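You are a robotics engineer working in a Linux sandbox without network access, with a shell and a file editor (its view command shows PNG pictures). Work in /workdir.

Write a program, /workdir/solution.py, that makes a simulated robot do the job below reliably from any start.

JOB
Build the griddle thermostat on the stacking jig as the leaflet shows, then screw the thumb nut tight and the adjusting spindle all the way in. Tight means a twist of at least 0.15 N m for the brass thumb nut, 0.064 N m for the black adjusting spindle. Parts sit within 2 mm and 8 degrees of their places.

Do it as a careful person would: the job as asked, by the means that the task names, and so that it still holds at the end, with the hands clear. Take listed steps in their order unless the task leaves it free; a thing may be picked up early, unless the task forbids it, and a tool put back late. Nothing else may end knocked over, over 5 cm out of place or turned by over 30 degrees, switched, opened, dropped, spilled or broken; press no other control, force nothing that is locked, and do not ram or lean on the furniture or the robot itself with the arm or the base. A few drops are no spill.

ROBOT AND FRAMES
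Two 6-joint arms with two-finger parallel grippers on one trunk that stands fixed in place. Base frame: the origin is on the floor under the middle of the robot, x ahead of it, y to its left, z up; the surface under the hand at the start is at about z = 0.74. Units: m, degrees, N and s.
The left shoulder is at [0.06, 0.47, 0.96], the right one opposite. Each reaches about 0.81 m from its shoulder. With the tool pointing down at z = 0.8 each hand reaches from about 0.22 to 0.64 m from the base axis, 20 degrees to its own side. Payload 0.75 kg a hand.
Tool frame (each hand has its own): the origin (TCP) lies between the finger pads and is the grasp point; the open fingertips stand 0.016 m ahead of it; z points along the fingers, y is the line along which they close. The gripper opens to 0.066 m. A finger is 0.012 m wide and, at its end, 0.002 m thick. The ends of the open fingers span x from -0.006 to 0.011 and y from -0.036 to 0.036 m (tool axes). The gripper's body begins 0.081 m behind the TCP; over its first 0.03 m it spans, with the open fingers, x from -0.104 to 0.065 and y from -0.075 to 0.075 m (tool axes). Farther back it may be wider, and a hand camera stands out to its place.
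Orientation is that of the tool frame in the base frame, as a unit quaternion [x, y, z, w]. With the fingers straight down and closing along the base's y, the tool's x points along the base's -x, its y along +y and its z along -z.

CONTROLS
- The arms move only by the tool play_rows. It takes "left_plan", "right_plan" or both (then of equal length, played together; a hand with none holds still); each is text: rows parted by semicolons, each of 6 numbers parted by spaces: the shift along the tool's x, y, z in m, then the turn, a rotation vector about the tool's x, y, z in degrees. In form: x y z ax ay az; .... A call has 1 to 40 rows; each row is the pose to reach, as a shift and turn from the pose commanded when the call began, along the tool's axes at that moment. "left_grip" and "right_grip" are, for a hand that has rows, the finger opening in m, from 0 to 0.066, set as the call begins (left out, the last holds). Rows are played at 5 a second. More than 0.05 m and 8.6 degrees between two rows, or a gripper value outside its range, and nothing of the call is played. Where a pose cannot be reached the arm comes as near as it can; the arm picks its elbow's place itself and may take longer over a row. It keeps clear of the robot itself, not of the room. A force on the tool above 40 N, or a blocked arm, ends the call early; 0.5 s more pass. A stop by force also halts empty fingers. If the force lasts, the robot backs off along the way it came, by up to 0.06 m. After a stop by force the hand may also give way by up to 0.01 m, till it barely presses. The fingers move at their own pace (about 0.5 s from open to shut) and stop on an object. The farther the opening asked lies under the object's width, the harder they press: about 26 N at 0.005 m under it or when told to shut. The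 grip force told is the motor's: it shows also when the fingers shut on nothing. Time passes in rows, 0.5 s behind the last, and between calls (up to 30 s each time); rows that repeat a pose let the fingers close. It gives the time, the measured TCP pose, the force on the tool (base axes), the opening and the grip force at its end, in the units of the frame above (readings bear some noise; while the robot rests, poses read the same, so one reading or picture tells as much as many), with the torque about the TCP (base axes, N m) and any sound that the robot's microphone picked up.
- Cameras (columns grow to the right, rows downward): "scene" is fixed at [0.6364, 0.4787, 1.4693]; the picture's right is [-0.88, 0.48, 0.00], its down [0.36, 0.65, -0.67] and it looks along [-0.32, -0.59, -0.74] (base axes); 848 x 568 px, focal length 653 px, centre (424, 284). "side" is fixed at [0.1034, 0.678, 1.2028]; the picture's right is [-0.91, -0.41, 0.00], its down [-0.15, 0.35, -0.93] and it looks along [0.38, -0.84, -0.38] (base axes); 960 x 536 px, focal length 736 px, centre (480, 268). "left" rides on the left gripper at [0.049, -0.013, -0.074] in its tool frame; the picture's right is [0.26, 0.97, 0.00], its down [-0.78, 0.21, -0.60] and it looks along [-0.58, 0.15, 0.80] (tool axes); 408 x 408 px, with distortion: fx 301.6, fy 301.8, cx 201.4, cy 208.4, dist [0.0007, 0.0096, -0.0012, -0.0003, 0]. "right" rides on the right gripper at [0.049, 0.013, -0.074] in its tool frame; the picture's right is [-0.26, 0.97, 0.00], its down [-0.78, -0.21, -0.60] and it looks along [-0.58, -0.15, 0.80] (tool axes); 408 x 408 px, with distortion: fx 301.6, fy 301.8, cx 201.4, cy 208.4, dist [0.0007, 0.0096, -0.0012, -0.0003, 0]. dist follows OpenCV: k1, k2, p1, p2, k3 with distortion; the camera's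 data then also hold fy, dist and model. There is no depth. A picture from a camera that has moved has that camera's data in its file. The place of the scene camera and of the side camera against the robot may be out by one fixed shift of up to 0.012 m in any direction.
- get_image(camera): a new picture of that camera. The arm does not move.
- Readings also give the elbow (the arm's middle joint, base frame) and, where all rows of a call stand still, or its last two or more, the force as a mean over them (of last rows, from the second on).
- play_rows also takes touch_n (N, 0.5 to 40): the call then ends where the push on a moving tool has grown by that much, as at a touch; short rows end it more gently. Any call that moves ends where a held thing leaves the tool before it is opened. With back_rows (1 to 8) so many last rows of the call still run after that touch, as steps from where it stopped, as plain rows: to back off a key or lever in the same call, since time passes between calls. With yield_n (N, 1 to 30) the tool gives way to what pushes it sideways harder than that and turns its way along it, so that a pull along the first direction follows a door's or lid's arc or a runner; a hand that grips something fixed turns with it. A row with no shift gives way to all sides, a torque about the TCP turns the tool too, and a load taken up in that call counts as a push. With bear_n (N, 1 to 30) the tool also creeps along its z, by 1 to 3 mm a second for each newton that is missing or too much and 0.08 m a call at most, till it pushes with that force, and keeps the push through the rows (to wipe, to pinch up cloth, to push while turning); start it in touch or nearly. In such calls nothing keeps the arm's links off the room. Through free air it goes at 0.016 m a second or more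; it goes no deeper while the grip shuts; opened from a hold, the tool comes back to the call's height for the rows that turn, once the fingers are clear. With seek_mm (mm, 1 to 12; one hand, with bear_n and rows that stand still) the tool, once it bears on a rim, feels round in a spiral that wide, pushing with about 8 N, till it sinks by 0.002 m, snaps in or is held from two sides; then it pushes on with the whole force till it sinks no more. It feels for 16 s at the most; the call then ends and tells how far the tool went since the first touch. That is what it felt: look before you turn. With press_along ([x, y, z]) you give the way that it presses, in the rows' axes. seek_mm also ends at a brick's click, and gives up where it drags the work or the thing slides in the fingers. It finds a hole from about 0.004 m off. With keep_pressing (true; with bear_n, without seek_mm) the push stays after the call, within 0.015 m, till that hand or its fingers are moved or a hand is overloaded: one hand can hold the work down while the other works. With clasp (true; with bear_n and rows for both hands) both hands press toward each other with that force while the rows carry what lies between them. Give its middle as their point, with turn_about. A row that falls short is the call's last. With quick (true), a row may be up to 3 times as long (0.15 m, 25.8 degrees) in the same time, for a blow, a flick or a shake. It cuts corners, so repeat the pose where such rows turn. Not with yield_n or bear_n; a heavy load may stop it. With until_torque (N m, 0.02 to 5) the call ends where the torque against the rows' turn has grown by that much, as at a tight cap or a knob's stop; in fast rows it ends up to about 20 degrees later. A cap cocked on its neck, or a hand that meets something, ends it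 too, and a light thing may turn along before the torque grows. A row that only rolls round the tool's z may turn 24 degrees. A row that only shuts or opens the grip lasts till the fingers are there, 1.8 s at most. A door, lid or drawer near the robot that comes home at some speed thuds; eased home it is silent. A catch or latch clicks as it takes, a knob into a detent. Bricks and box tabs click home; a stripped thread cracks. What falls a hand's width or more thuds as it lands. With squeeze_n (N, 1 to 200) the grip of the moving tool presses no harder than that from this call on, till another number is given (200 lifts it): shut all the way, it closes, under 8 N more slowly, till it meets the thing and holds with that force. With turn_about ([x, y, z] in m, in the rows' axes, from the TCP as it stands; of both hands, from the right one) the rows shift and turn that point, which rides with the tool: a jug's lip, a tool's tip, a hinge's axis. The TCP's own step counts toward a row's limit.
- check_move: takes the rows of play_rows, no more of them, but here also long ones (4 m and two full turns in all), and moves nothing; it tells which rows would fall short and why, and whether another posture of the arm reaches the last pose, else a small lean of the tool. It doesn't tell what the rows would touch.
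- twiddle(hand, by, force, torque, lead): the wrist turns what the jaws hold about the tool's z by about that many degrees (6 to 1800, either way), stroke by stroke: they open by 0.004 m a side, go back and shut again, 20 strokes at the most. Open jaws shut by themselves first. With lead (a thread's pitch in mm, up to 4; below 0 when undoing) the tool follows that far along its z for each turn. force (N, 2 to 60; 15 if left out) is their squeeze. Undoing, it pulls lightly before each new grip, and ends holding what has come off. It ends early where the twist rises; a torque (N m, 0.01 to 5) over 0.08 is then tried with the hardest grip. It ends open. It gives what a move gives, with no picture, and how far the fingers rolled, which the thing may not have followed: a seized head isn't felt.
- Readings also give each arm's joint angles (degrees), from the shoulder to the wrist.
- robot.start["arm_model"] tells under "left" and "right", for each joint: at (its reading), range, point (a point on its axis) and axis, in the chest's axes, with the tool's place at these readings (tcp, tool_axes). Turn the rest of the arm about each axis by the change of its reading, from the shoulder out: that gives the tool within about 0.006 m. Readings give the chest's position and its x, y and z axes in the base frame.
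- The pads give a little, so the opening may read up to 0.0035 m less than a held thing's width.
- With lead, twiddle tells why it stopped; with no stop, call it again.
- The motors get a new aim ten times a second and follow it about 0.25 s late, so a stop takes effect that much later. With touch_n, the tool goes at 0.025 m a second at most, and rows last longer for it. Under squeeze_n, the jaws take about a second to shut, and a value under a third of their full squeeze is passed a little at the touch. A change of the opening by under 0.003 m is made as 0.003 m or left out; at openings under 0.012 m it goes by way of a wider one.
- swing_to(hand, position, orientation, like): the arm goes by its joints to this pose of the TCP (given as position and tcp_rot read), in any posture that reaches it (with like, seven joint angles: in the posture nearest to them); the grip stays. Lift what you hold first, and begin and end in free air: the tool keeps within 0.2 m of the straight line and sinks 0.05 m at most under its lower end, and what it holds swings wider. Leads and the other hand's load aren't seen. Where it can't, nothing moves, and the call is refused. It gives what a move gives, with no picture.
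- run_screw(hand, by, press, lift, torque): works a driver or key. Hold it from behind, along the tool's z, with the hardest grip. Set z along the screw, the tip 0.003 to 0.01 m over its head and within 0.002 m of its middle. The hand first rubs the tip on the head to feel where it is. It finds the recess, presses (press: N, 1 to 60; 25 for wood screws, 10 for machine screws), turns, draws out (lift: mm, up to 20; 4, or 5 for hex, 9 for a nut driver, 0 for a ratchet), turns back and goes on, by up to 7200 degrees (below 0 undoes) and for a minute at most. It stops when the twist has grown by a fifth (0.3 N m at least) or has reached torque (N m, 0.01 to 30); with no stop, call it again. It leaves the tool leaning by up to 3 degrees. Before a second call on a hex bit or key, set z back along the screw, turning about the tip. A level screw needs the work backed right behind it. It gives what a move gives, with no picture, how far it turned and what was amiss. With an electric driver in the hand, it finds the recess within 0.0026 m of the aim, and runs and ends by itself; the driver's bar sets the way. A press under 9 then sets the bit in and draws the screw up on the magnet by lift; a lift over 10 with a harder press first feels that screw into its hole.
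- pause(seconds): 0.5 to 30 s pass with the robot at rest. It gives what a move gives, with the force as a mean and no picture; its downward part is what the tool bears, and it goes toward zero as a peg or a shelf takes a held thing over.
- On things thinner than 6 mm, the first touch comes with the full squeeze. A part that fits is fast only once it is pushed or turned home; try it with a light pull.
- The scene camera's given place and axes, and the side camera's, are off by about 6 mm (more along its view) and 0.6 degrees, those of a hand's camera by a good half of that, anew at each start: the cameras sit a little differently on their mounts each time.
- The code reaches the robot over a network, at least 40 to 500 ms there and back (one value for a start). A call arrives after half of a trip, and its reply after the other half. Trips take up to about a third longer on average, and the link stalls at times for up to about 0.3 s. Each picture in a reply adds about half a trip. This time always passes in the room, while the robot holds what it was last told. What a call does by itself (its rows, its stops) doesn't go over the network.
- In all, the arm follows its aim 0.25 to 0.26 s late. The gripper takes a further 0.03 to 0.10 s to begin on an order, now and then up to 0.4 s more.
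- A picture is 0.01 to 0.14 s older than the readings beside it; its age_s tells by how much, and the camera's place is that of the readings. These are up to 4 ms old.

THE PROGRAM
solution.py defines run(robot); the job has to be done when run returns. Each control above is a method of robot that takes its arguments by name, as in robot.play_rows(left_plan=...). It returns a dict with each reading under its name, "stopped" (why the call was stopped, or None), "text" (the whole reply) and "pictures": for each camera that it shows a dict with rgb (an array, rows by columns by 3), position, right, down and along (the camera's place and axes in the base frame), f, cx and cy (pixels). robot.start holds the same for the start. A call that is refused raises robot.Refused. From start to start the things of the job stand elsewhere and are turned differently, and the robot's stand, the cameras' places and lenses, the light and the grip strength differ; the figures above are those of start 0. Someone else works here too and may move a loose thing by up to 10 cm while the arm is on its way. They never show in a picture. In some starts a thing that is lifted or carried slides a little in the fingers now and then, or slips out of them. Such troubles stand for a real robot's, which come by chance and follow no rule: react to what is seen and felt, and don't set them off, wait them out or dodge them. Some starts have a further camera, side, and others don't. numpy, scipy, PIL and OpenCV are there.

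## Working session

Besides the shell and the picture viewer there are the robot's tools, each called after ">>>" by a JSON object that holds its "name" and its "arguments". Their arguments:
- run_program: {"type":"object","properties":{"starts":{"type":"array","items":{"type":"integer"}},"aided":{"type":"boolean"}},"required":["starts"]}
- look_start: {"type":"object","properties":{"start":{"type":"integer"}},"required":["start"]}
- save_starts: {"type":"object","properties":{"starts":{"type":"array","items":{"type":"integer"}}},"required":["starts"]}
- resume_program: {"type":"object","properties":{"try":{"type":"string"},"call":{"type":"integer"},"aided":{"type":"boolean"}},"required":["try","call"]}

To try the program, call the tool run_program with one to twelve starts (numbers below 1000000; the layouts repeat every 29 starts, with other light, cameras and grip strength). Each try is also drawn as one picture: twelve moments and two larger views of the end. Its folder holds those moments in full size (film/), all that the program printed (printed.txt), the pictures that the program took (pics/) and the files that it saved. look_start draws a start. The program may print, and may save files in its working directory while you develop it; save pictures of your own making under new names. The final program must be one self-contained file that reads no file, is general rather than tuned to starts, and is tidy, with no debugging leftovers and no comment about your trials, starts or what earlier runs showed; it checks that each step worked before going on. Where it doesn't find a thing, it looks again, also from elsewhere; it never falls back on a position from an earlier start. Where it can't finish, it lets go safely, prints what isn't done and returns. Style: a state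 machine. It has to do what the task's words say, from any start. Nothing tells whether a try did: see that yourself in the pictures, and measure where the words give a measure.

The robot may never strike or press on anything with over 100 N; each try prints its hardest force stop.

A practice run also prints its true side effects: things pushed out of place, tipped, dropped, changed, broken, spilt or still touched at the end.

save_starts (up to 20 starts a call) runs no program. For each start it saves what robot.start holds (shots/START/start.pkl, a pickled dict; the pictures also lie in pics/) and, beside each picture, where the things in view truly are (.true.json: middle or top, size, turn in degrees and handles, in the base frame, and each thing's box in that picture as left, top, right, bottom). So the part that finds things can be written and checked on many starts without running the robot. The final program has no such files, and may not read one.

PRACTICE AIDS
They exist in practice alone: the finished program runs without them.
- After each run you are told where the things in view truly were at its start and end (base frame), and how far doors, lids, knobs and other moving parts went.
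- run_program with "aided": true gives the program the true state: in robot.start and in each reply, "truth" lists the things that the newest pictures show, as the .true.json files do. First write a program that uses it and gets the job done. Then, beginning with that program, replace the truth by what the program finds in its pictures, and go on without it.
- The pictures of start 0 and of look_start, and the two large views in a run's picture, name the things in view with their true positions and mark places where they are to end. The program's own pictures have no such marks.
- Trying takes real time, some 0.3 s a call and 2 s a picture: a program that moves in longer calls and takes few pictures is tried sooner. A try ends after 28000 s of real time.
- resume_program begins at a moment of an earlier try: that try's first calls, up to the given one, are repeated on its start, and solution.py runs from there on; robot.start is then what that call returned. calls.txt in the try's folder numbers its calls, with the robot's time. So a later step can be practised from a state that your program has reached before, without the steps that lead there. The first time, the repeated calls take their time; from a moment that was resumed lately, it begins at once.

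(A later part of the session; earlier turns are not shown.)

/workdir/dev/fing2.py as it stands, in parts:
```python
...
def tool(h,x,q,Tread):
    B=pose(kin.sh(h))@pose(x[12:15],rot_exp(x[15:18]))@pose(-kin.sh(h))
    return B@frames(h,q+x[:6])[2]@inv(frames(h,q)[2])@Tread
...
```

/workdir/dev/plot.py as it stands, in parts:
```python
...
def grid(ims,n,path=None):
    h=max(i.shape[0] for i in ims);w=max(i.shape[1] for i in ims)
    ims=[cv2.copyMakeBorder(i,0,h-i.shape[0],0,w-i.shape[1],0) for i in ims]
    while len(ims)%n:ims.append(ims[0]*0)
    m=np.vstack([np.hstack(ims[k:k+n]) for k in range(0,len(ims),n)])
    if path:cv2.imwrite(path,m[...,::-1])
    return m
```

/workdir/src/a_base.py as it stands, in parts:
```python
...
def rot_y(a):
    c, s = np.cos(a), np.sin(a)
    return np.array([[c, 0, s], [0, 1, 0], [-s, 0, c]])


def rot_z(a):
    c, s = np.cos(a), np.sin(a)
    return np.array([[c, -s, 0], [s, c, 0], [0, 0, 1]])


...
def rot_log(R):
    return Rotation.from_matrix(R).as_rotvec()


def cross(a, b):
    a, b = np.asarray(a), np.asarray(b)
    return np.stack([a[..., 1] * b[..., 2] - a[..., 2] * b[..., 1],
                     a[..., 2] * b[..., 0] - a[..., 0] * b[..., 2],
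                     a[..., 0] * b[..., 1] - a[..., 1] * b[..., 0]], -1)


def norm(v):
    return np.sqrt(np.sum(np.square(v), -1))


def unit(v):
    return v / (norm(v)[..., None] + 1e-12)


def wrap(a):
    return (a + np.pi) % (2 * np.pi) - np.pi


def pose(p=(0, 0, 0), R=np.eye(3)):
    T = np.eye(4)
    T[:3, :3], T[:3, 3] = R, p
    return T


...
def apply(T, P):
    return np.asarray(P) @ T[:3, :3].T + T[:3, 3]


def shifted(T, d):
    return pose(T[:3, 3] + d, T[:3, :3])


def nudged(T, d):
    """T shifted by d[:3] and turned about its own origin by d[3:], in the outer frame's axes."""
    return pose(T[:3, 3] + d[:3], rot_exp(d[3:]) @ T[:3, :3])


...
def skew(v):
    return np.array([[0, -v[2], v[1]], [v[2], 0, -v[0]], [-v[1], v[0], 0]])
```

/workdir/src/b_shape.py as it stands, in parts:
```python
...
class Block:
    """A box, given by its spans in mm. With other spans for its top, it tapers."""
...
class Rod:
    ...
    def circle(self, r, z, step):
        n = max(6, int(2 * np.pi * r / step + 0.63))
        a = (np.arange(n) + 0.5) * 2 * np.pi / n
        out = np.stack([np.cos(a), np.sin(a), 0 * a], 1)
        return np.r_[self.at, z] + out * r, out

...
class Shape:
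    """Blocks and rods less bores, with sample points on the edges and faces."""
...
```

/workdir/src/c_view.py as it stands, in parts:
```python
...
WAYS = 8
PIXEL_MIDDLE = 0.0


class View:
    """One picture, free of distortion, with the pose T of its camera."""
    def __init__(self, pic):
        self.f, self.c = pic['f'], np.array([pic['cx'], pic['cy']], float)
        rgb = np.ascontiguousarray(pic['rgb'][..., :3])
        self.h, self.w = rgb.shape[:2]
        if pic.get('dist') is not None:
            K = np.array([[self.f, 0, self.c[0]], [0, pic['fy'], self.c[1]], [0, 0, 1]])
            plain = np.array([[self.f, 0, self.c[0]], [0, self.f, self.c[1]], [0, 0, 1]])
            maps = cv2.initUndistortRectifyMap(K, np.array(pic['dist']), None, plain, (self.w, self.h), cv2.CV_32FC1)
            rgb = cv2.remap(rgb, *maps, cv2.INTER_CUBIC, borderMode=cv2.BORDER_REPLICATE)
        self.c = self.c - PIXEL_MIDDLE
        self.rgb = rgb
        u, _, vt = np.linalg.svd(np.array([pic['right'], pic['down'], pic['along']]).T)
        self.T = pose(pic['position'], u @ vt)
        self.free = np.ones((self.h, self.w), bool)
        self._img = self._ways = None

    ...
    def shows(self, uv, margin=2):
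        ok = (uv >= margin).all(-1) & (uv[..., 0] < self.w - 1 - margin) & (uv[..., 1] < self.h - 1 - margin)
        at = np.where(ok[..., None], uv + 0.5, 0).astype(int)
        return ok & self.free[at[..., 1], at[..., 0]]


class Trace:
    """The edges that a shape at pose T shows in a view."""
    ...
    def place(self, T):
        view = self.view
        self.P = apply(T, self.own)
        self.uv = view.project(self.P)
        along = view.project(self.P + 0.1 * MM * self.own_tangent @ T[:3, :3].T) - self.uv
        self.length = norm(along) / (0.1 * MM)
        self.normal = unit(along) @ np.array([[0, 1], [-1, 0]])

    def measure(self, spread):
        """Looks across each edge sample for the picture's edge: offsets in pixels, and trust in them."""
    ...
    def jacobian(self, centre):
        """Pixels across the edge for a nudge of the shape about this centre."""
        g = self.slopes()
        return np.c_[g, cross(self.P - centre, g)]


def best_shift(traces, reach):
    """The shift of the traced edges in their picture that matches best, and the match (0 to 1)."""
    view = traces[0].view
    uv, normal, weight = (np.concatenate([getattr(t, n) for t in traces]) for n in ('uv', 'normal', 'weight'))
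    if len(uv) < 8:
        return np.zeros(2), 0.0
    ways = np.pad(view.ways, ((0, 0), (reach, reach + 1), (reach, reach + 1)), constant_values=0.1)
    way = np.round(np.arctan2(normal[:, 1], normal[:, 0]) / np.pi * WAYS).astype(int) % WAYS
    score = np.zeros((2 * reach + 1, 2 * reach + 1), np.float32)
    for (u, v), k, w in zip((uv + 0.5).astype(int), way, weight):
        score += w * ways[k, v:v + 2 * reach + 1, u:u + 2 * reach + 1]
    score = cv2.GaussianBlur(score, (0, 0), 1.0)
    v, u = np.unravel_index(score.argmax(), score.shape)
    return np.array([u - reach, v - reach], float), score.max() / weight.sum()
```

View /workdir/v/a.png

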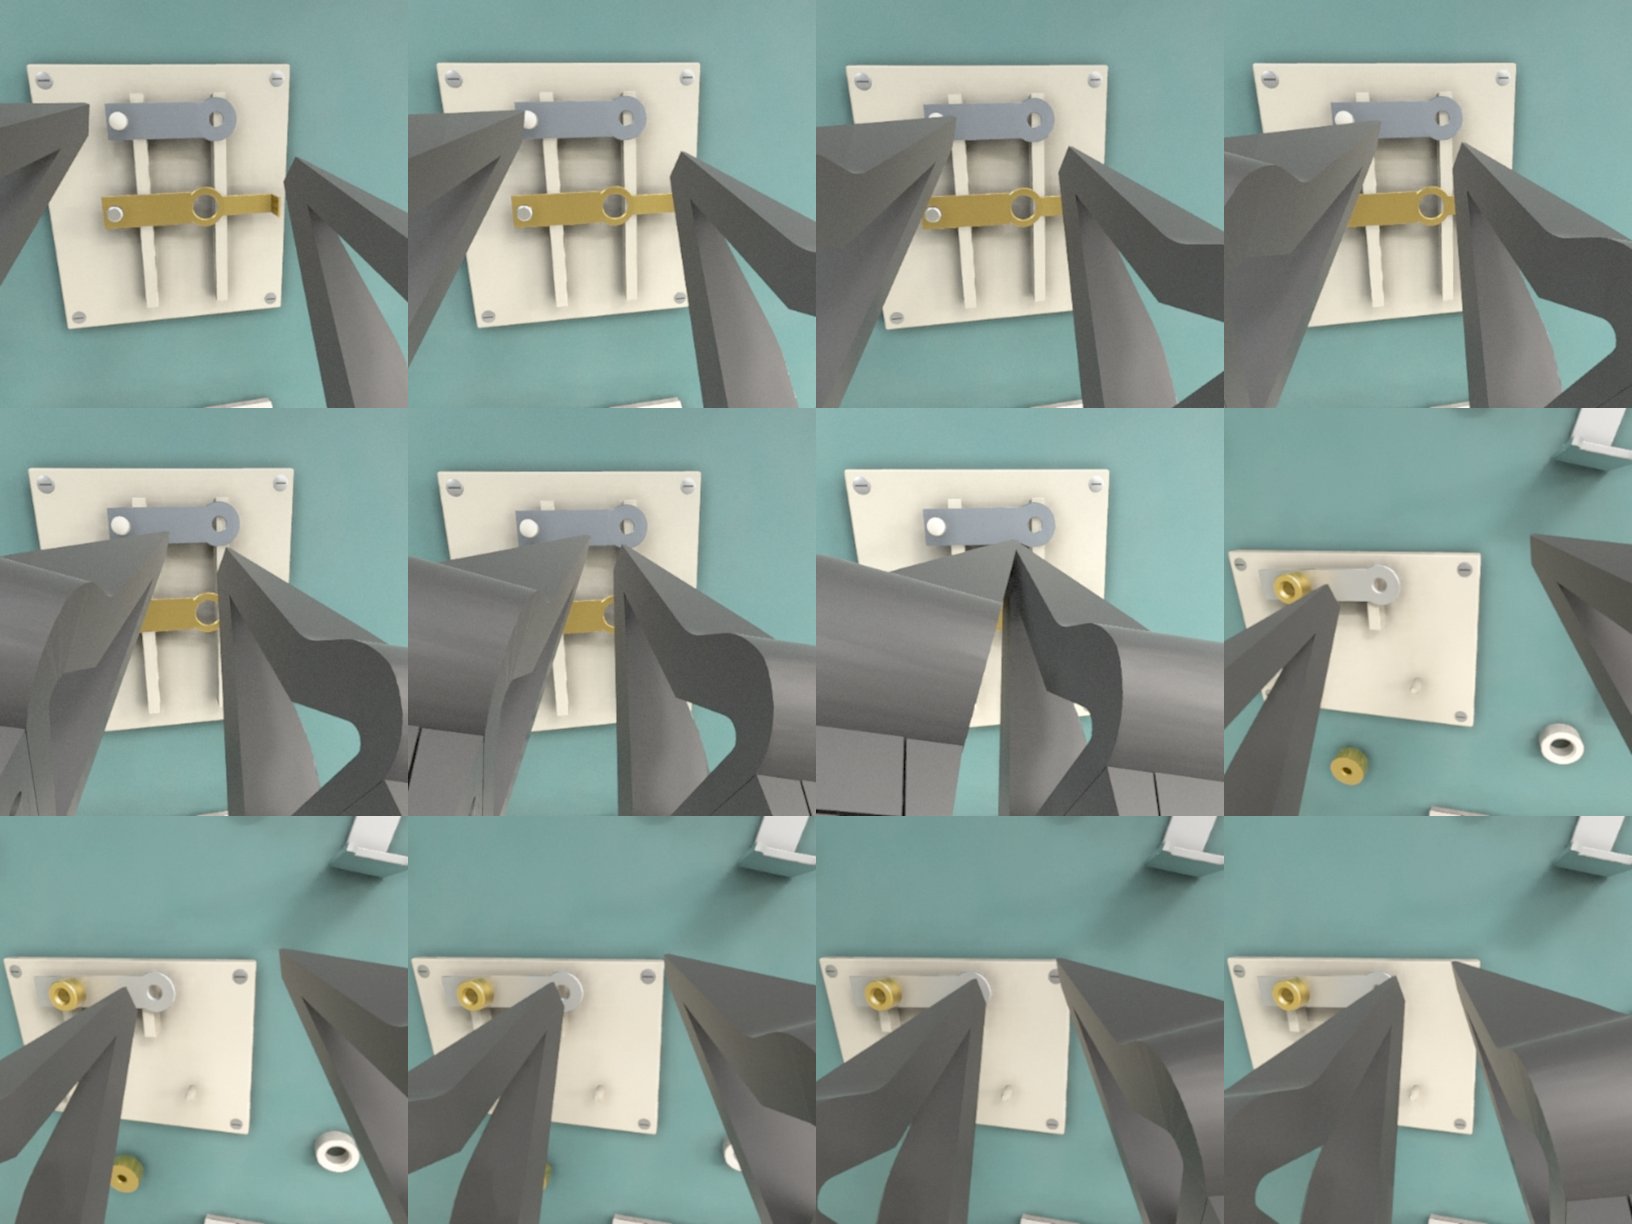

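```bash
cd /workdir && rm -f dev/ba1.pkl dev/ba2.pkl && cat > src/d_things.py <<'E'
# ---------------------------------------------------------------- the parts and fixtures (mm)

STEEL, BRASS, COPPER, WHITE, BROWN, BLACK, CREAM = range(7)


def screws(x0, x1, y, z):
    return [Rod(7.4, (z - 1, z + 0.1), at=(x, side * (y - 7))) for x in (x0 + 7, x1 - 7) for side in (-1, 1)]


def pin(d, height, cone, at):
    return [Rod(d, (0, height), STEEL, at), Rod((d, 2), (height, height + cone), STEEL, at)]


def strip(x0, x1, thick, stuff):
    return [Block((x0, x1), (-8, 8), (0, thick), stuff), Rod(20, (0, thick), stuff)]


def spring(tail, contact, stuff):
    return Shape(strip(0, 50, 1.1, stuff) + [Block((tail, 0), (-5, 5), (0, 1.1), stuff),
                                             Block((tail, tail + 1.1), (-5, 5), (1.1, 11), stuff),
                                             Rod(7, contact, STEEL, (44, 0))], [Rod(12.4, (0, 1.1))])


def finger(side):
    def y(*span):
        return sorted(0.4 + side * v for v in span)
    return Shape([Block((-22.6, 19.5), y(6, 26.5), (-40, 16), BLACK, top=((-1.5, 8.3), y(0, 1.5)))], step=1.5)


def finger_root(side):
    return Shape([Block((-30, 30), sorted((side * 4, side * 70)), (-80, -39), BLACK)], step=12)


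SHAPES = {
    'jig': Shape([Block((-46, 78), (-29, 29), (-14, 0), STEEL)] + pin(5, 5.6, 2, (-22, 0))
                 + pin(6, 22.5, 3, (26, -11.6)) + pin(6, 22.5, 3, (26, 11.6)), marks=screws(-46, 78, 29, 0), step=2),
    'rack': Shape([Block((-62, 62), (-68, 68), (0, 8), CREAM), Block((-27, -21), (-54, 54), (8, 17), CREAM),
                   Block((11, 17), (-54, 54), (8, 17), CREAM)], marks=screws(-62, 62, 68, 8), step=2.5),
    'tray': Shape([Block((-70, 70), (-50, 50), (0, 8), CREAM), Block((-21, -15), (-40, -12), (8, 17), CREAM),
                   Block((25, 31), (-40, -12), (8, 17), CREAM), Rod(5.2, (8, 16), CREAM, (-38, 22)),
                   Rod(14, (8, 30), CREAM, (32, 22))], [Rod(7, (8, 30), at=(32, 22))],
                  marks=screws(-70, 70, 50, 8), step=2.5),
    'bracket': Shape(strip(-30, 62, 2.5, STEEL) + [Rod(6, (2.5, 43), STEEL), Rod((6, 4.4), (43, 44), STEEL),
                                                   Block((59.5, 62), (-12, 12), (0, 30.1), STEEL),
                                                   Block((59.5, 62), (-12, -8.6), (30.1, 35), STEEL),
                                                   Block((59.5, 62), (8.6, 12), (30.1, 35), STEEL)],
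                     [Rod(5.6, (0, 2.5), at=(-22, 0))]),
    'bimetal': Shape(strip(0, 50, 1.2, STEEL) + [Rod(7, (1.2, 9), WHITE, (44, 0))], [Rod(6.4, (0, 1.2))]),
    'brass': spring(-35, (1.1, 4.8), BRASS),
    'copper': spring(-26, (-3.8, 0), COPPER),
    'bridge': Shape(strip(0, 66, 2.4, STEEL) + [Rod(14.6, (2.4, 11.6), BRASS, (44, 0))],
                    [Rod(6.7, (0, 2.4)), Rod(6, (0, 11.6), at=(44, 0))]),
    'tube': Shape([Rod(11.8, (0, 26), BROWN)], [Rod(6.4, (0, 26))]),
    'ring': Shape([Rod(22, (0, 8), WHITE)], [Rod(12.3, (0, 8))]),
    'nut': Shape([Rod(13, (0, 3), BRASS), Rod(23.6, (3, 13), BRASS)], [Rod(6.9, (0, 13))]),
    'spindle': Shape([Rod(4.8, (0, 5), WHITE), Rod(5.2, (5, 18), STEEL), Rod(11, (18, 24), STEEL),
                      Rod(25, (24, 36), BLACK)]),
}
FINGERS = {side: (finger(side), finger_root(side)) for side in (-1, 1)}
E
cat > src/e_belief.py <<'E'
# ---------------------------------------------------------------- what is believed of arms and things

def spread_of(shift, turn):
    """Six standard deviations from mm and degrees, each given as one number or as three."""
    return np.r_[np.broadcast_to(shift, 3) * MM, np.broadcast_to(turn, 3) * DEG]


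def lever(arm):
    """Carries a nudge over to a point that lies this far from its centre."""
    A = np.eye(6)
    A[:3, 3:] = -skew(arm)
    return A


def both(R):
    return np.kron(np.eye(2), R)


class Thing:
    """A part or fixture. Its pose is kept in the base frame, or in the tool frame while it is held."""

    def __init__(self, kind, T):
        self.kind, self.shape = kind, SHAPES[kind]
        self.own, self.holder, self.at = T, None, None

    @property
    def T(self):
        return self.holder.tool @ self.own if self.holder else self.own

    def state(self):
        return self.own

    def set(self, state, d):
        self.own = nudged(state, d)


class Belief:
    """One Gaussian over the errors of both arms and the poses of all things, fed with pictures."""

    SLOTS = 18
    TRACE_NOISE = np.diag(spread_of(0.08, 0.12) ** 2)

    def __init__(self, arms):
        self.arms, self.things = arms, []
        self.P = np.eye(len(arms) * 24 + self.SLOTS * 6)
        for k, arm in enumerate(arms):
            arm.at = np.arange(24) + 24 * k
            self.reset(arm.at, arm.DOUBT)
            arm.belief = self

    def reset(self, at, sigma):
        self.P[at], self.P[:, at] = 0, 0
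        self.P[at, at] = sigma ** 2

    def add(self, thing, sigma):
        used = {t.at[0] for t in self.things}
        thing.at = np.arange(6) + next(k for k in range(48, len(self.P), 6) if k not in used)
        self.things.append(thing)
        self.reset(thing.at, sigma)
        return thing

    def put(self, thing, T, sigma, holder=None, on=None):
        """Sets a thing's pose anew: held in a hand, resting on another thing, or alone."""
        thing.own, thing.holder = T, holder
        self.reset(thing.at, sigma)
        if on is not None:
            A = lever(T[:3, 3] - on.T[:3, 3])
            self.P[thing.at] += A @ self.P[on.at]
            self.P[:, thing.at] += self.P[:, on.at] @ A.T

    def loosen(self, thing, sigma):
        self.P[thing.at, thing.at] += sigma ** 2

    def fade(self, at, keep, sigma):
        self.P[at] *= keep
        self.P[:, at] *= keep
        self.P[at, at] += (1 - keep ** 2) * sigma ** 2

    def effect(self, thing, holder, point):
        """How the unknowns nudge a thing, or the hand that holds it, about a point."""
        A = np.zeros((6, len(self.P)))
        if holder:
            A[:, holder.at] = holder.effect(point)
        if thing:
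            A[:, thing.at] = lever(point - thing.T[:3, 3]) @ both(holder.tool[:3, :3] if holder else np.eye(3))
        return A

    def bodies(self):
        """All that may show in a picture: shape, pose, thing and holder."""
        found = [(t.shape, t.T, t, t.holder) for t in self.things]
        for arm in self.arms:
            for side, shapes in FINGERS.items():
                found += [(s, arm.finger_pose(side), None, arm) for s in shapes]
        return found

    def traces(self, view, arm):
        bodies = self.bodies()
        eye = view.T[:3, 3]
        near = [k for k, (shape, T, _, _) in enumerate(bodies)
                if unit(apply(T, shape.centre) - eye) @ view.T[:3, 2]
                > np.cos(0.8 + np.arcsin(min(1, shape.reach / norm(apply(T, shape.centre) - eye))))]
        found = []
        for k in near:
            shape, T, thing, holder = bodies[k]
            if norm(T[:3, 3] - eye) > 0.45 or shape.step > 0.01:
                continue
            trace = Trace(view, shape, T, [bodies[j][:2] for j in near if j != k])
            if thing is None:
                trace.weight = 1.0 * ((trace.own[:, 2] > -0.022) & (norm(trace.own_out) > 0))
            if np.count_nonzero(trace.weight > 0.5) >= 6:
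                trace.body, trace.thing, trace.centre = k, thing, trace.P.mean(0)
                trace.A = self.effect(thing, holder, trace.centre) - arm.camera_effect(trace.centre, len(self.P))
                found.append(trace)
        return found

    def observe(self, view, arm):
        """Fits all that shows in a hand camera's picture. Gives each thing's match (0 to 1)."""
        nodes = self.arms + self.things
        states = [n.state() for n in nodes]

        def move_to(d):
            for node, state in zip(nodes, states):
                node.set(state, d[node.at])
            view.T = arm.camera

        move_to(np.zeros(len(self.P)))
        d = self.first_guess(view, arm, move_to)
        traces = self.traces(view, arm)
        matches = {}
        for _ in range(2):
            d, H = self.settle(traces, d, move_to)
            matches.update({t.thing: t.quality for t in traces if t.thing})
            poor = [t for t in traces if t.quality < 0.3]
            if not poor:
                break
            traces = [t for t in traces if t not in poor]
        P = np.linalg.inv(H)
        self.P = (P + P.T) / 2
        return matches

    def first_guess(self, view, arm, move_to):
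        """Slides each outline over the picture as far as it may be off, the largest first."""
        P, d = self.P.copy(), np.zeros(len(self.P))
        traces = self.traces(view, arm)
        for trace in sorted(traces, key=lambda t: (t.thing is not None, -t.weight.sum())):
            group = [t for t in traces if t.thing and not t.thing.holder] if arm.lost else [trace]
            group = group if trace in group else [trace]
            C = (trace.centre - view.T[:3, 3]) @ view.T[:3, :3]
            A = np.c_[np.eye(2), -C[:2] / C[2]] @ view.T[:3, :3].T @ trace.A[:3] * view.f / C[2]
            doubt = np.sqrt(np.linalg.eigvalsh(A @ P @ A.T)[1])
            if doubt < 2:
                continue
            bodies = self.bodies()
            for t in group:
                t.place(bodies[t.body][1])
            shift, match = best_shift(group, int(min(3 * doubt, 55)), doubt)
            if match > 0.25:
                gain = P @ A.T @ np.linalg.inv(A @ P @ A.T + np.eye(2) * (1 + doubt / 15) ** 2)
                d, P = d + gain @ shift, P - gain @ A @ P
                move_to(d)
        self.guess = P
        return d

    def settle(self, traces, d, move_to):
        prior = np.linalg.inv(self.P)
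        for t in traces:
            J = t.jacobian(t.centre)
            t.first = np.clip(1.5 * np.sqrt(np.mean(np.sum(J @ (t.A @ self.guess @ t.A.T) * J, 1))), 1.2, 6)
        for share in np.linspace(0, 1, 8):
            H, g = prior.copy(), -prior @ d
            bodies = self.bodies()
            for t in traces:
                t.place(bodies[t.body][1])
                spread = t.first * (0.8 / t.first) ** share
                offset, weight = t.measure(spread)
                J = t.jacobian(t.centre)
                weighted = J.T * (weight * 0.3 / spread ** 2)
                damp = np.linalg.inv(np.eye(6) + weighted @ J @ self.TRACE_NOISE)
                H += t.A.T @ damp @ weighted @ J @ t.A
                g += t.A.T @ damp @ weighted @ offset
                t.quality = t.match @ t.weight / t.weight.sum()
            d = d + np.linalg.solve(H, g)
            move_to(d)
        return d, H
E
cat > src/f_arm.py <<'E'
# ---------------------------------------------------------------- the arms

UPPER_ARM, FOREARM, HAND, ELBOW_SET = 0.30588, 0.3, 0.19975, 11.31 * DEG
LOW = np.array([-175, -104, 18, -175, -105, -175]) * DEG
HIGH = np.array([175, 70, 178, 175, 126, 175]) * DEG
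FULL_OPEN = 0.066


class Arm:
    """One arm: its readings, what is known of their errors, and moves that allow for sag and friction."""

    JOINT_DOUBT = np.array([1.5, 1.5, 2, 3, 3, 3]) * DEG
    LOCAL_DOUBT = spread_of(0.4, 0.1)
    DOUBT = np.r_[JOINT_DOUBT, spread_of(8, 0.5), spread_of(3.5, 0.5), LOCAL_DOUBT]

    def __init__(self, robot, name):
        self.robot, self.name = robot, name
        self.side = s = 1 if name == 'left' else -1
        self.shoulder = np.array([0.06, 0.47 * s, 0.96])
        axes = np.array([[0.256 * s, 0.9667, 0], [-0.7756, 0.2052 * s, -0.597], [-0.577, 0.153 * s, 0.802]])
        u, _, vt = np.linalg.svd(axes.T)
        self.mount = pose([0.0486, -0.013 * s, -0.0738], u @ vt)
        self.offset, self.base, self.local = np.zeros(6), pose(self.shoulder), np.zeros(6)
        self.belief, self.q, self.lost = None, None, True
        self.read(robot.start)
        self.aim = self.q.copy()

    # The geometry.

    def chain(self, q):
        """The joints' places and axes and the tool's pose, from the shoulder."""
        s = self.side
        A = rot_z(-s * q[0])
        elbow = A @ rot_y(q[1] + ELBOW_SET)[:, 2] * UPPER_ARM
        B = A @ rot_y(q[1] + q[2])
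        wrist = elbow + B[:, 2] * FOREARM
        C = B @ rot_z(-s * q[3])
        R = C @ rot_y(q[4]) @ rot_z(-s * q[5])
        return (np.array([0 * UP, 0 * UP, elbow, elbow, wrist, wrist]),
                np.array([-s * UP, A[:, 1], A[:, 1], -s * B[:, 2], C[:, 1], -s * R[:, 2]]),
                pose(wrist + R[:, 2] * HAND, R))

    def tool_at(self, q):
        return nudged(self.base @ self.chain(q + self.offset)[2], self.local)

    def joints_for(self, T):
        """The readings at which the tool truly has this pose, or None."""
        T = inv(self.base) @ nudged(T, -self.local)
        wrist = T[:3, 3] - T[:3, 2] * HAND
        c = (wrist @ wrist - UPPER_ARM ** 2 - FOREARM ** 2) / (2 * UPPER_ARM * FOREARM)
        if abs(c) > 1:
            return None
        turn, bend = np.arctan2(wrist[1], wrist[0]), np.arccos(c)
        lift = np.arctan2(norm(wrist[:2]), wrist[2]) - np.arctan2(FOREARM * np.sin(bend), UPPER_ARM + FOREARM * c)
        M = (rot_z(turn) @ rot_y(lift + bend)).T @ T[:3, :3]
        s = -self.side
        q = np.array([s * turn, lift - ELBOW_SET, bend + ELBOW_SET, s * np.arctan2(M[1, 2], M[0, 2]),
                      np.arccos(np.clip(M[2, 2], -1, 1)), s * np.arctan2(M[2, 1], -M[2, 0])])
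        return wrap(q - self.offset)

    def ease(self, T):
        """How far, in degrees, the arm stays from its limits and its straight wrist at this pose."""
        q = self.joints_for(T)
        return -90.0 if q is None else min((q - LOW).min(), (HIGH - q).min(), q[4] - 8 * DEG) / DEG

    def finger_pose(self, side):
        return self.tool @ pose([0, side * self.opening / 2, 0])

    @property
    def camera(self):
        return self.tool @ self.mount

    # The unknowns, as the belief handles them.

    def state(self):
        return self.offset, self.base, self.mount, self.local

    def set(self, state, d):
        self.offset, self.base = state[0] + d[:6], nudged(state[1], d[6:12])
        self.mount, self.local = nudged(state[2], d[12:18]), state[3] + d[18:]
        self.tool = self.tool_at(self.q)

    def effect(self, point):
        places, axes, _ = self.chain(self.q + self.offset)
        axes = axes @ self.base[:3, :3].T
        joints = np.c_[cross(axes, point - apply(self.base, places)), axes].T
        return np.c_[joints, lever(point - self.base[:3, 3]), np.zeros((6, 6)), lever(point - self.tool[:3, 3])]

    def camera_effect(self, point, size):
        A = np.zeros((6, size))
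        A[:, self.at] = self.effect(point)
        A[:, self.at[12:18]] = lever(point - self.camera[:3, 3]) @ both(self.tool[:3, :3])
        return A

    # Readings and moves.

    def read(self, reply):
        """Takes the joint angles, refined by the finer reading of the tool's pose."""
        q = np.delete(reply[self.name + '_joint angles'], 2) * DEG
        told = pose(reply[self.name + '_position'] - self.shoulder,
                    Rotation.from_quat(reply[self.name + '_tcp_rot']).as_matrix())
        places, axes, T = self.chain(q)
        weight = 1 / spread_of(0.03, 0.04)
        J = np.c_[cross(axes, T[:3, 3] - places), axes].T * weight[:, None]
        q = q + np.linalg.solve(J.T @ J + np.eye(6) / (0.04 * DEG) ** 2, J.T @ (gap(told, T) * weight))
        if self.belief:
            keep = np.exp(-norm(q - self.q) / (40 * DEG))
            self.local = self.local * keep
            self.belief.fade(self.at[18:], keep, self.LOCAL_DOUBT)
        self.q, self.tool, self.reply = q, self.tool_at(q), reply
        self.opening = reply[self.name + '_opening']

    def give(self, q):
        """For each joint: the aim's lead that bears the arm's weight, and the lead that friction takes."""
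        places, axes, T = self.chain(q)
        elbow, wrist = places[2], places[4]
        masses = ((0.8, elbow * 0.7, 2), (0.7, elbow + (wrist - elbow) * 0.6, 4), (0.75, apply(T, [0, 0, -0.115]), 6))
        load = sum(np.sum(axes * cross(at - places, -9.81 * m * UP), 1) * (np.arange(6) < n) for m, at, n in masses)
        sag = -load * np.array([0, 0.17, 0.16, 0.55, 0.55, 0])
        friction = np.array([0.25, 0.15, 0.15, 0.12, 0.12, 0.35]) + np.abs(load) * np.array([0, 0.087, 0.09, 0, 0, 0])
        return sag * DEG, friction * DEG

    def told(self, q):
        return shifted(self.chain(q)[2], self.shoulder)

    def anchor(self):
        """Makes the commanded pose known again, without moving."""
        self.aim = np.clip(self.q + self.give(self.q)[0], LOW + 0.01, HIGH - 0.01)
        T = self.told(self.aim)
        self.read(self.robot.swing_to(hand=self.name, position=T[:3, 3].tolist(),
                                      orientation=Rotation.from_matrix(T[:3, :3]).as_quat().tolist(),
                                      like=np.insert(self.aim / DEG, 2, 0).tolist()))

    def play(self, aims, grip=None, **options):
        """Plays joint aims as rows. False if the robot stopped on the way."""
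        steps = [self.aim]
        for aim in np.clip(aims, LOW + 0.005, HIGH - 0.005):
            d = gap(self.told(aim), self.told(steps[-1]))
            n = int(max(norm(d[:3]) / 0.045, norm(d[3:]) / (8 * DEG))) + 1
            steps += list(np.linspace(steps[-1], aim, n + 1)[1:])
        if grip is not None:
            options[self.name + '_grip'] = float(np.clip(grip, 0, FULL_OPEN))
        for k in range(1, len(steps), 40):
            back = inv(self.told(self.aim))
            rows = [back @ self.told(q) for q in steps[k:k + 40]]
            plan = ';'.join(' '.join('%.6f' % v for v in np.r_[T[:3, 3], rot_log(T[:3, :3]) / DEG]) for T in rows)
            self.read(self.robot.play_rows(**{self.name + '_plan': plan}, **options))
            self.aim = steps[k:k + 40][-1]
            if self.reply['stopped']:
                print('%s arm stopped: %s' % (self.name, self.reply['stopped']))
                self.anchor()
                return False
        return True

    def follow(self, path, grip=None, rest=True, **options):
        """Takes the joints along a path. With rest, the aim is then left where they do not creep."""
        aims, last = [], self.q
        for q in path:
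            sag, friction = self.give(q)
            aims.append(q + sag + friction * np.clip((q - last) / (0.04 * DEG), -1, 1))
            last = q
        aims += [aims[-1]] * 2 + [last + sag] * rest
        return self.play(aims, grip, **options)

    def line(self, T, step=0.02):
        """The joint path along a straight line to a pose of the tool, or None."""
        d = gap(T, self.tool)
        n = int(max(norm(d[:3]) / step, norm(d[3:]) / (6 * DEG))) + 1
        path = [self.joints_for(nudged(self.tool, d * k / n)) for k in range(1, n + 1)]
        return None if any(q is None for q in path) else path

    def swing(self, q, grip=None):
        n = int(max(np.abs(q - self.q) / (np.array([3, 3, 4, 7, 6, 7.5]) * DEG))) + 1
        return self.follow(np.linspace(self.q, q, n + 1)[1:], grip)

    def jaws(self, opening, **options):
        return self.play([self.aim] * 3, opening, **options)

    def view(self):
        view = View(self.robot.get_image(camera=self.name)['pictures'][self.name])
        view.T = self.camera
        return view
E
python - <<'E'
import re
p='/workdir/src/c_view.py';s=open(p).read()
s=s.replace("def best_shift(traces, reach):","def best_shift(traces, reach, doubt=np.inf):")
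s=s.replace("""    v, u = np.unravel_index(score.argmax(), score.shape)
    return np.array([u - reach, v - reach], float), score.max() / weight.sum()""","""    far = (np.arange(-reach, reach + 1) / doubt) ** 2
    v, u = np.unravel_index((score / (1 + 0.03 * (far + far[:, None]))).argmax(), score.shape)
    return np.array([u - reach, v - reach], float), score[v, u] / weight.sum()""")
s=s.replace("PIXEL_MIDDLE = 0.0\n","").replace("        self.c = self.c - PIXEL_MIDDLE\n","")
open(p,'w').write(s)
E
cat > dev/lib.py <<'E'
import sys,pickle,glob,json,os,time
sys.path.insert(0,'/workdir/dev')
from plot import *
for f in sorted(glob.glob('/workdir/src/*.py')):exec(compile(open(f).read(),f,'exec'))
np.set_printoptions(suppress=True,linewidth=200,precision=2)
NAMES={'stud bracket':'bracket','grey bimetal strip':'bimetal','brown ceramic tube':'tube','white ceramic ring':'ring','brass contact spring':'brass','copper contact spring':'copper','steel top bridge':'bridge','brass thumb nut':'nut','black adjusting spindle':'spindle'}
SHIFT={2:(.05,0),24:(.05,0),23:(.1,0),3:(0,-.05),6:(0,-.05),7:(0,-.05),10:(0,-.05),15:(0,-.05),20:(0,-.1),26:(0,-.2)}
U6=np.array([1e3]*3+[57.296]*3)
def truth(start):
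    th={}
    for f in glob.glob(f'/workdir/shots/{start%29}/pics/*.true.json'):
        for t in json.load(open(f))['things']:
            if t['name'] in NAMES:th[(t['name'],tuple(t['centre']))]=t
    return list(th.values())
def true_pose(t):
    n=NAMES[t['name']];sh=SHAPES[n];R=rot_z(t['yaw']*DEG);c=(sh.P.min(0)+sh.P.max(0))/2
    if n=='spindle':R=rot_z((t['yaw']-90)*DEG)@rot_y(t['tilt']*DEG)
    if n=='copper':R=R@rot_y(-t['tilt']*DEG)
    return pose(np.array(t['centre'])-R@c,R)
def seed(B,start):
    off=np.r_[SHIFT.get(start%29,(0,0)),0];Rm=rot_z(-np.pi/2);out={}
    for n,p in(('jig',(0.492,-0.008,0.754)),('rack',(0.472,0.176,0.74)),('tray',(0.492,-0.230,0.74))):
        out[n]=[B.add(Thing(n,pose(p+off,Rm)),spread_of((2,2,.05),(.03,.03,.5)))]
    for t in truth(start):
        n=NAMES[t['name']];T=true_pose(t);flat=t['tilt']==0
        if flat:T[2,3]=t['foot_top_z'][0]
        out.setdefault(n,[]).append(B.add(Thing(n,T),spread_of((1,1,.15),(.2,.2,2)) if flat else spread_of(1.5,3)))
    return out
def draw(view,bodies,scale=2,box=None,gamma=0.8):
    im=cv2.resize((255*(view.rgb/255.)**gamma).astype(np.uint8),None,fx=scale,fy=scale,interpolation=cv2.INTER_CUBIC)
    items=[b[:2] for b in bodies]
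    for k,(sh,T) in enumerate(items):
        if (T[:3,3]-view.T[:3,3])@view.T[:3,2]<0:continue
        t=Trace(view,sh,T,[o for j,o in enumerate(items) if j!=k])
        for u in t.uv:cv2.circle(im,tuple(np.round(((u+0.5)*scale-0.5)*16).astype(int)),int(8+2*scale),(255,0,0),-1,cv2.LINE_AA,4)
    if box is not None:
        x,y,r=[int(v*scale) for v in box];im=cv2.copyMakeBorder(im,r,r,r,r,0);x=np.clip(x,0,im.shape[1]-2*r);y=np.clip(y,0,im.shape[0]-2*r);im=im[y:y+2*r,x:x+2*r]
    return im
E
cat > dev/t6.py <<'E'
from lib import *
for start in(0,6):
    L=pickle.load(open(f'/workdir/runs/009_start{start}/log.pkl','rb'))[:14:3]+pickle.load(open(f'/workdir/runs/008_start{start}/log.pkl','rb'))
    class R:pass
    R.start=pickle.load(open(f'/workdir/shots/{start}/start.pkl','rb'))
    A={h:Arm(R,h) for h in('left','right')};B=Belief(list(A.values()));TH=seed(B,start);ims=[]
    for l in L:
        a=A[l['h']]
        for b in A.values():b.read(l['o'])
        v=View(l['pic']);T0=a.camera;t0=time.time();m=B.observe(v,a);a.lost=False
        print(l['h'][0],'%.2fs'%(time.time()-t0),gap(a.camera,T0)*U6,' '.join('%s %.2f'%(t.kind[:5],x) for t,x in m.items()))
        if len(ims)<6:ims.append(draw(v,B.bodies(),1.3))
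    for a in A.values():print(a.offset/DEG,gap(a.base,pose(a.shoulder))*U6,gap(a.mount,Arm(R,a.name).mount)*U6)
    grid(ims,3,'../v/a.png');break
E
cd dev && python t6.py
```

```text
Traceback (most recent call last):
  File "/workdir/dev/t6.py", line 10, in <module>
    v=View(l['pic']);T0=a.camera;t0=time.time();m=B.observe(v,a);a.lost=False
                                                  ~~~~~~~~~^^^^^
  File "/workdir/src/e_belief.py", line 127, in observe
    d = self.first_guess(view, arm, move_to)
  File "/workdir/src/e_belief.py", line 156, in first_guess
    shift, match = best_shift(group, int(min(3 * doubt, 55)), doubt)
                   ~~~~~~~~~~^^^^^^^^^^^^^^^^^^^^^^^^^^^^^^^^^^^^^^^
  File "/workdir/src/c_view.py", line 136, in best_shift
    score += w * ways[k, v:v + 2 * reach + 1, u:u + 2 * reach + 1]
ValueError: operands could not be broadcast together with shapes (67,67) (67,0) (67,67) 
```

```bash
cd /workdir && python - <<'E'
p='/workdir/src/c_view.py';s=open(p).read()
s=s.replace("""    if len(uv) < 8:
        return np.zeros(2), 0.0
""","""    shown = view.shows(uv)
    uv, normal, weight = uv[shown], normal[shown], weight[shown]
    if weight.sum() < 6:
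        return np.zeros(2), 0.0
""")
open(p,'w').write(s)
E
cd dev && python t6.py
```

```text
l 0.11s [ 6.45 12.09  3.4  -5.9   2.95 -1.81] rack 0.85 bimet 0.79 brass 0.71
l 0.04s [ 0.24  0.02  0.22 -0.09  0.01  0.19] rack 0.85 bimet 0.79 brass 0.76
l 0.04s [-0.03  0.03  0.01 -0.05  0.02  0.04] rack 0.83 bimet 0.75
r 0.13s [-6.68  7.34 -6.19  0.18 -2.04  0.59] tray 0.55 brack 0.44 ring 0.51 bridg 0.45 nut 0.57
r 0.05s [-0.08  0.4  -0.19 -0.12 -0.05 -0.04] tray 0.47 brack 0.50 bridg 0.51
r 0.13s [-0.28 -5.46  4.68  1.57 -1.93 -0.68] jig 0.75 rack 0.78 brack 0.72 bimet 0.65 tube 0.83 ring 0.89 brass 0.74 ring 0.86 coppe 0.87 spind 0.58
r 0.11s [-2.2   0.58 -1.16  0.4   0.41  0.34] jig 0.78 brack 0.75 tube 0.80 ring 0.88 ring 0.86 coppe 0.82 spind 0.58
r 0.08s [-0.69 -0.29 -0.47  0.1   0.28  0.2 ] jig 0.83 rack 0.86 brack 0.85 tube 0.82 ring 0.58 brass 0.82 coppe 0.87 spind 0.60
r 0.08s [ 0.86 -1.55 -0.34  0.64  0.01  0.16] jig 0.77 rack 0.72 bimet 0.76 brass 0.81 spind 0.61
r 0.09s [ 0.04 -0.99 -0.48  0.58  0.1   0.12] jig 0.75 rack 0.75 tube 0.70 ring 0.75 brass 0.75 spind 0.57
r 0.06s [ 0.11  0.16 -0.08  0.16  0.05  0.04] jig 0.72 rack 0.78 ring 0.84 spind 0.59
r 0.07s [ 0.14 -0.48  0.14  0.14 -0.15 -0.17] jig 0.75 rack 0.80 ring 0.89 brass 0.75 spind 0.54
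r 0.06s [ 0.42 -0.21 -0.22  0.1  -0.01  0.07] jig 0.71 rack 0.82 tray 0.65 tube 0.78 ring 0.85 spind 0.64
r 0.07s [-0.16 -0.2   0.18  0.16 -0.05 -0.  ] jig 0.74 tray 0.73 brack 0.52 tube 0.82 ring 0.89 nut 0.77 spind 0.66
r 0.10s [-0.16 -0.05  0.02  0.06 -0.12  0.03] jig 0.75 tray 0.78 brack 0.73 ring 0.87 ring 0.87 bridg 0.58 nut 0.71 spind 0.55
r 0.05s [-0.16  0.45 -0.57  0.2  -0.03 -0.01] brack 0.73 tube 0.78 ring 0.82
r 0.07s [ 0.06  0.02 -0.63  0.1   0.07  0.12] jig 0.45 brack 0.73 tube 0.79 ring 0.89 coppe 0.87
r 0.10s [ 0.05 -0.32 -0.36  0.11  0.05  0.03] jig 0.72 rack 0.64 brack 0.75 bimet 0.65 tube 0.84 brass 0.75 ring 0.92 coppe 0.83
r 0.07s [-0.14 -0.11 -0.13  0.19  0.02 -0.08] jig 0.78 tray 0.37 brack 0.79 tube 0.82 ring 0.86 coppe 0.87
r 0.09s [-0.29 -0.33 -0.13  0.23 -0.01 -0.  ] jig 0.74 tray 0.71 brack 0.79 ring 0.85 ring 0.86 nut 0.62 spind 0.57
r 0.09s [-0.35 -0.01 -0.02  0.05 -0.09 -0.  ] jig 0.66 tray 0.76 brack 0.71 tube 0.76 ring 0.75 ring 0.87 ring 0.83 bridg 0.60 nut 0.62
r 0.06s [-0.22  0.39 -0.24  0.07 -0.01 -0.01] jig 0.64 brack 0.79 tube 0.70 ring 0.87 coppe 0.83
r 0.06s [-0.28 -0.14 -0.61  0.06 -0.   -0.02] jig 0.56 tray 0.73 brack 0.76 ring 0.85 ring 0.86 bridg 0.56
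r 0.06s [-0.55  0.44 -0.32  0.11  0.1   0.07] tray 0.74 brack 0.88 ring 0.78 ring 0.87 bridg 0.58
r 0.10s [ 0.39 -0.12 -0.53  0.21  0.07  0.06] jig 0.33 tray 0.66 brack 0.70 tube 0.71 ring 0.84 ring 0.89 coppe 0.81 bridg 0.67
r 0.09s [ 0.16 -0.75 -0.03  0.13  0.04 -0.05] jig 0.75 tray 0.64 brack 0.64 tube 0.62 ring 0.85 bridg 0.63 nut 0.75 spind 0.57
r 0.10s [-0.03  0.23 -0.19  0.13  0.07  0.04] jig 0.82 tray 0.78 brack 0.70 tube 0.85 ring 0.86 coppe 0.84 bridg 0.64 spind 0.53
r 0.07s [-0.11 -0.22 -0.21  0.05  0.06  0.03] jig 0.76 tray 0.78 ring 0.87 bridg 0.60 spind 0.61
r 0.06s [-0.6  -0.32 -0.27  0.1  -0.05 -0.05] tray 0.82 ring 0.82 bridg 0.64 nut 0.78
r 0.05s [-0.24 -0.24 -0.24  0.03  0.01 -0.03] tray 0.76 ring 0.80 bridg 0.64 nut 0.72
r 0.05s [-0.87 -0.17 -0.2   0.03  0.1   0.01] tray 0.64 ring 0.80 ring 0.84 bridg 0.68
r 0.07s [ 0.19  0.32 -0.24  0.14 -0.02  0.  ] jig 0.71 tray 0.77 ring 0.82 bridg 0.78 nut 0.89
r 0.03s [-0.02 -0.04  0.05 -0.    0.   -0.01] tray 0.90 nut 0.78
r 0.03s [-0.74 -0.01 -0.07  0.02  0.05 -0.04] tray 0.83 nut 0.77
r 0.05s [ 0.21  0.02  0.11  0.01 -0.05  0.07] jig 0.74 rack 0.73 tube 0.77 coppe 0.86
r 0.09s [ 0.53 -0.31 -0.09  0.09 -0.01 -0.  ] jig 0.80 rack 0.75 bimet 0.76 tube 0.72 brass 0.78 coppe 0.86 spind 0.67
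r 0.10s [-0.02 -0.05 -0.12  0.06 -0.05  0.06] jig 0.73 tray 0.73 brack 0.62 tube 0.84 ring 0.87 coppe 0.84 bridg 0.59 nut 0.61
r 0.06s [ 0.2   0.03 -0.17 -0.04 -0.06 -0.03] jig 0.73 brack 0.75 tube 0.80 ring 0.83 coppe 0.82
r 0.07s [ 0.11  0.2   0.29 -0.06 -0.02  0.02] jig 0.70 tray 0.57 brack 0.76 tube 0.83 ring 0.87 coppe 0.85 spind 0.61
r 0.06s [ 0.18 -0.4  -0.01  0.05 -0.01  0.08] jig 0.76 rack 0.73 ring 0.81 brass 0.79 spind 0.64
r 0.04s [ 0.   -0.21  0.06 -0.03  0.    0.02] jig 0.84 tray 0.61 ring 0.85
l 0.08s [ 0.88  0.31  0.34  0.4  -0.18 -0.16] rack 0.83 bimet 0.78 brass 0.77 coppe 0.82
l 0.10s [ 3.   -1.65 -0.68 -0.24  0.22 -0.42] jig 0.66 rack 0.87 bimet 0.73 brass 0.73 coppe 0.85 spind 0.61
l 0.11s [-0.21 -0.07  0.65  0.04  0.12 -0.05] jig 0.73 rack 0.86 brack 0.68 bimet 0.77 tube 0.84 ring 0.83 brass 0.76 coppe 0.85 spind 0.59
l 0.09s [-0.03 -0.52 -0.16 -0.06  0.03 -0.03] jig 0.58 rack 0.80 bimet 0.70 ring 0.74 brass 0.64 spind 0.65
l 0.07s [-0.06 -0.23  0.04 -0.06 -0.05  0.06] jig 0.71 rack 0.84 bimet 0.78 brass 0.73 spind 0.63
l 0.05s [ 0.11 -0.2  -0.04 -0.05 -0.02 -0.02] rack 0.87 bimet 0.81 brass 0.76
l 0.07s [-0.33 -0.66  1.02 -0.24  0.13 -0.24] rack 0.84 bimet 0.66 brass 0.66
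l 0.05s [ 0.4  -0.14 -0.17  0.01 -0.05 -0.01] rack 0.81 bimet 0.74 brass 0.79
l 0.05s [ 0.23 -0.46  0.07 -0.   -0.04  0.01] rack 0.88 bimet 0.72 brass 0.81
l 0.05s [ 0.03 -0.16  0.12 -0.01 -0.01  0.04] rack 0.84 bimet 0.74 brass 0.82
l 0.03s [-0.55  0.73 -0.04  0.07  0.02 -0.02] coppe 0.83
l 0.03s [-0.12 -0.14 -0.07 -0.02  0.02 -0.01] coppe 0.88
l 0.05s [-0.69 -0.06  0.06  0.03 -0.02 -0.03] brack 0.85 tube 0.80 coppe 0.87
l 0.11s [-0.43 -0.32  0.31  0.01 -0.04 -0.11] jig 0.69 rack 0.83 tray 0.76 brack 0.68 tube 0.82 ring 0.86 ring 0.87 coppe 0.80 bridg 0.57
l 0.08s [ 0.1  -0.1   0.13 -0.03  0.01 -0.03] jig 0.75 rack 0.82 bimet 0.67 tube 0.73 brass 0.70 coppe 0.81 spind 0.70
l 0.06s [ 0.22 -0.08  0.09  0.03 -0.02  0.01] rack 0.79 bimet 0.70 tube 0.68 brass 0.69 coppe 0.84
l 0.10s [ 0.04  0.1  -0.16  0.05  0.    0.04] jig 0.75 tray 0.75 brack 0.69 tube 0.84 ring 0.88 ring 0.79 bridg 0.58 spind 0.62
l 0.06s [-0.3   0.02  0.19  0.02 -0.    0.04] jig 0.76 rack 0.60 tray 0.84 ring 0.86 nut 0.64 spind 0.62
l 0.04s [-0.08 -0.3   0.12 -0.08  0.01  0.02] jig 0.76 rack 0.73 spind 0.58
l 0.09s [ 0.22 -0.24 -0.08  0.08 -0.07 -0.  ] jig 0.82 tray 0.79 brack 0.74 tube 0.86 ring 0.87 coppe 0.85 bridg 0.57 spind 0.46
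l 0.09s [-0.29  0.    0.08  0.03 -0.02  0.03] jig 0.80 tray 0.77 brack 0.66 tube 0.77 ring 0.86 ring 0.79 ring 0.78 bridg 0.64 nut 0.67 spind 0.65
l 0.06s [-0.01 -0.12  0.23 -0.04  0.   -0.02] jig 0.76 tray 0.56 brack 0.84 ring 0.86 spind 0.69
l 0.08s [ 0.2   0.06  0.25 -0.04 -0.06 -0.03] jig 0.80 rack 0.85 brack 0.65 bimet 0.82 tube 0.78 ring 0.88 brass 0.88 spind 0.59
[-1.44  0.02 -0.11  4.72 -0.42 -5.42] [-3.09  2.93 -0.26 -0.3  -0.04  0.23] [-4.27  4.45 -0.   -0.21 -0.03 -0.16]
[ 0.14 -0.14 -0.21 -0.17 -3.98 -0.66] [-13.6    0.03   1.73  -0.11   0.42  -0.14] [0.66 0.3  2.5  0.55 0.13 0.23]
```

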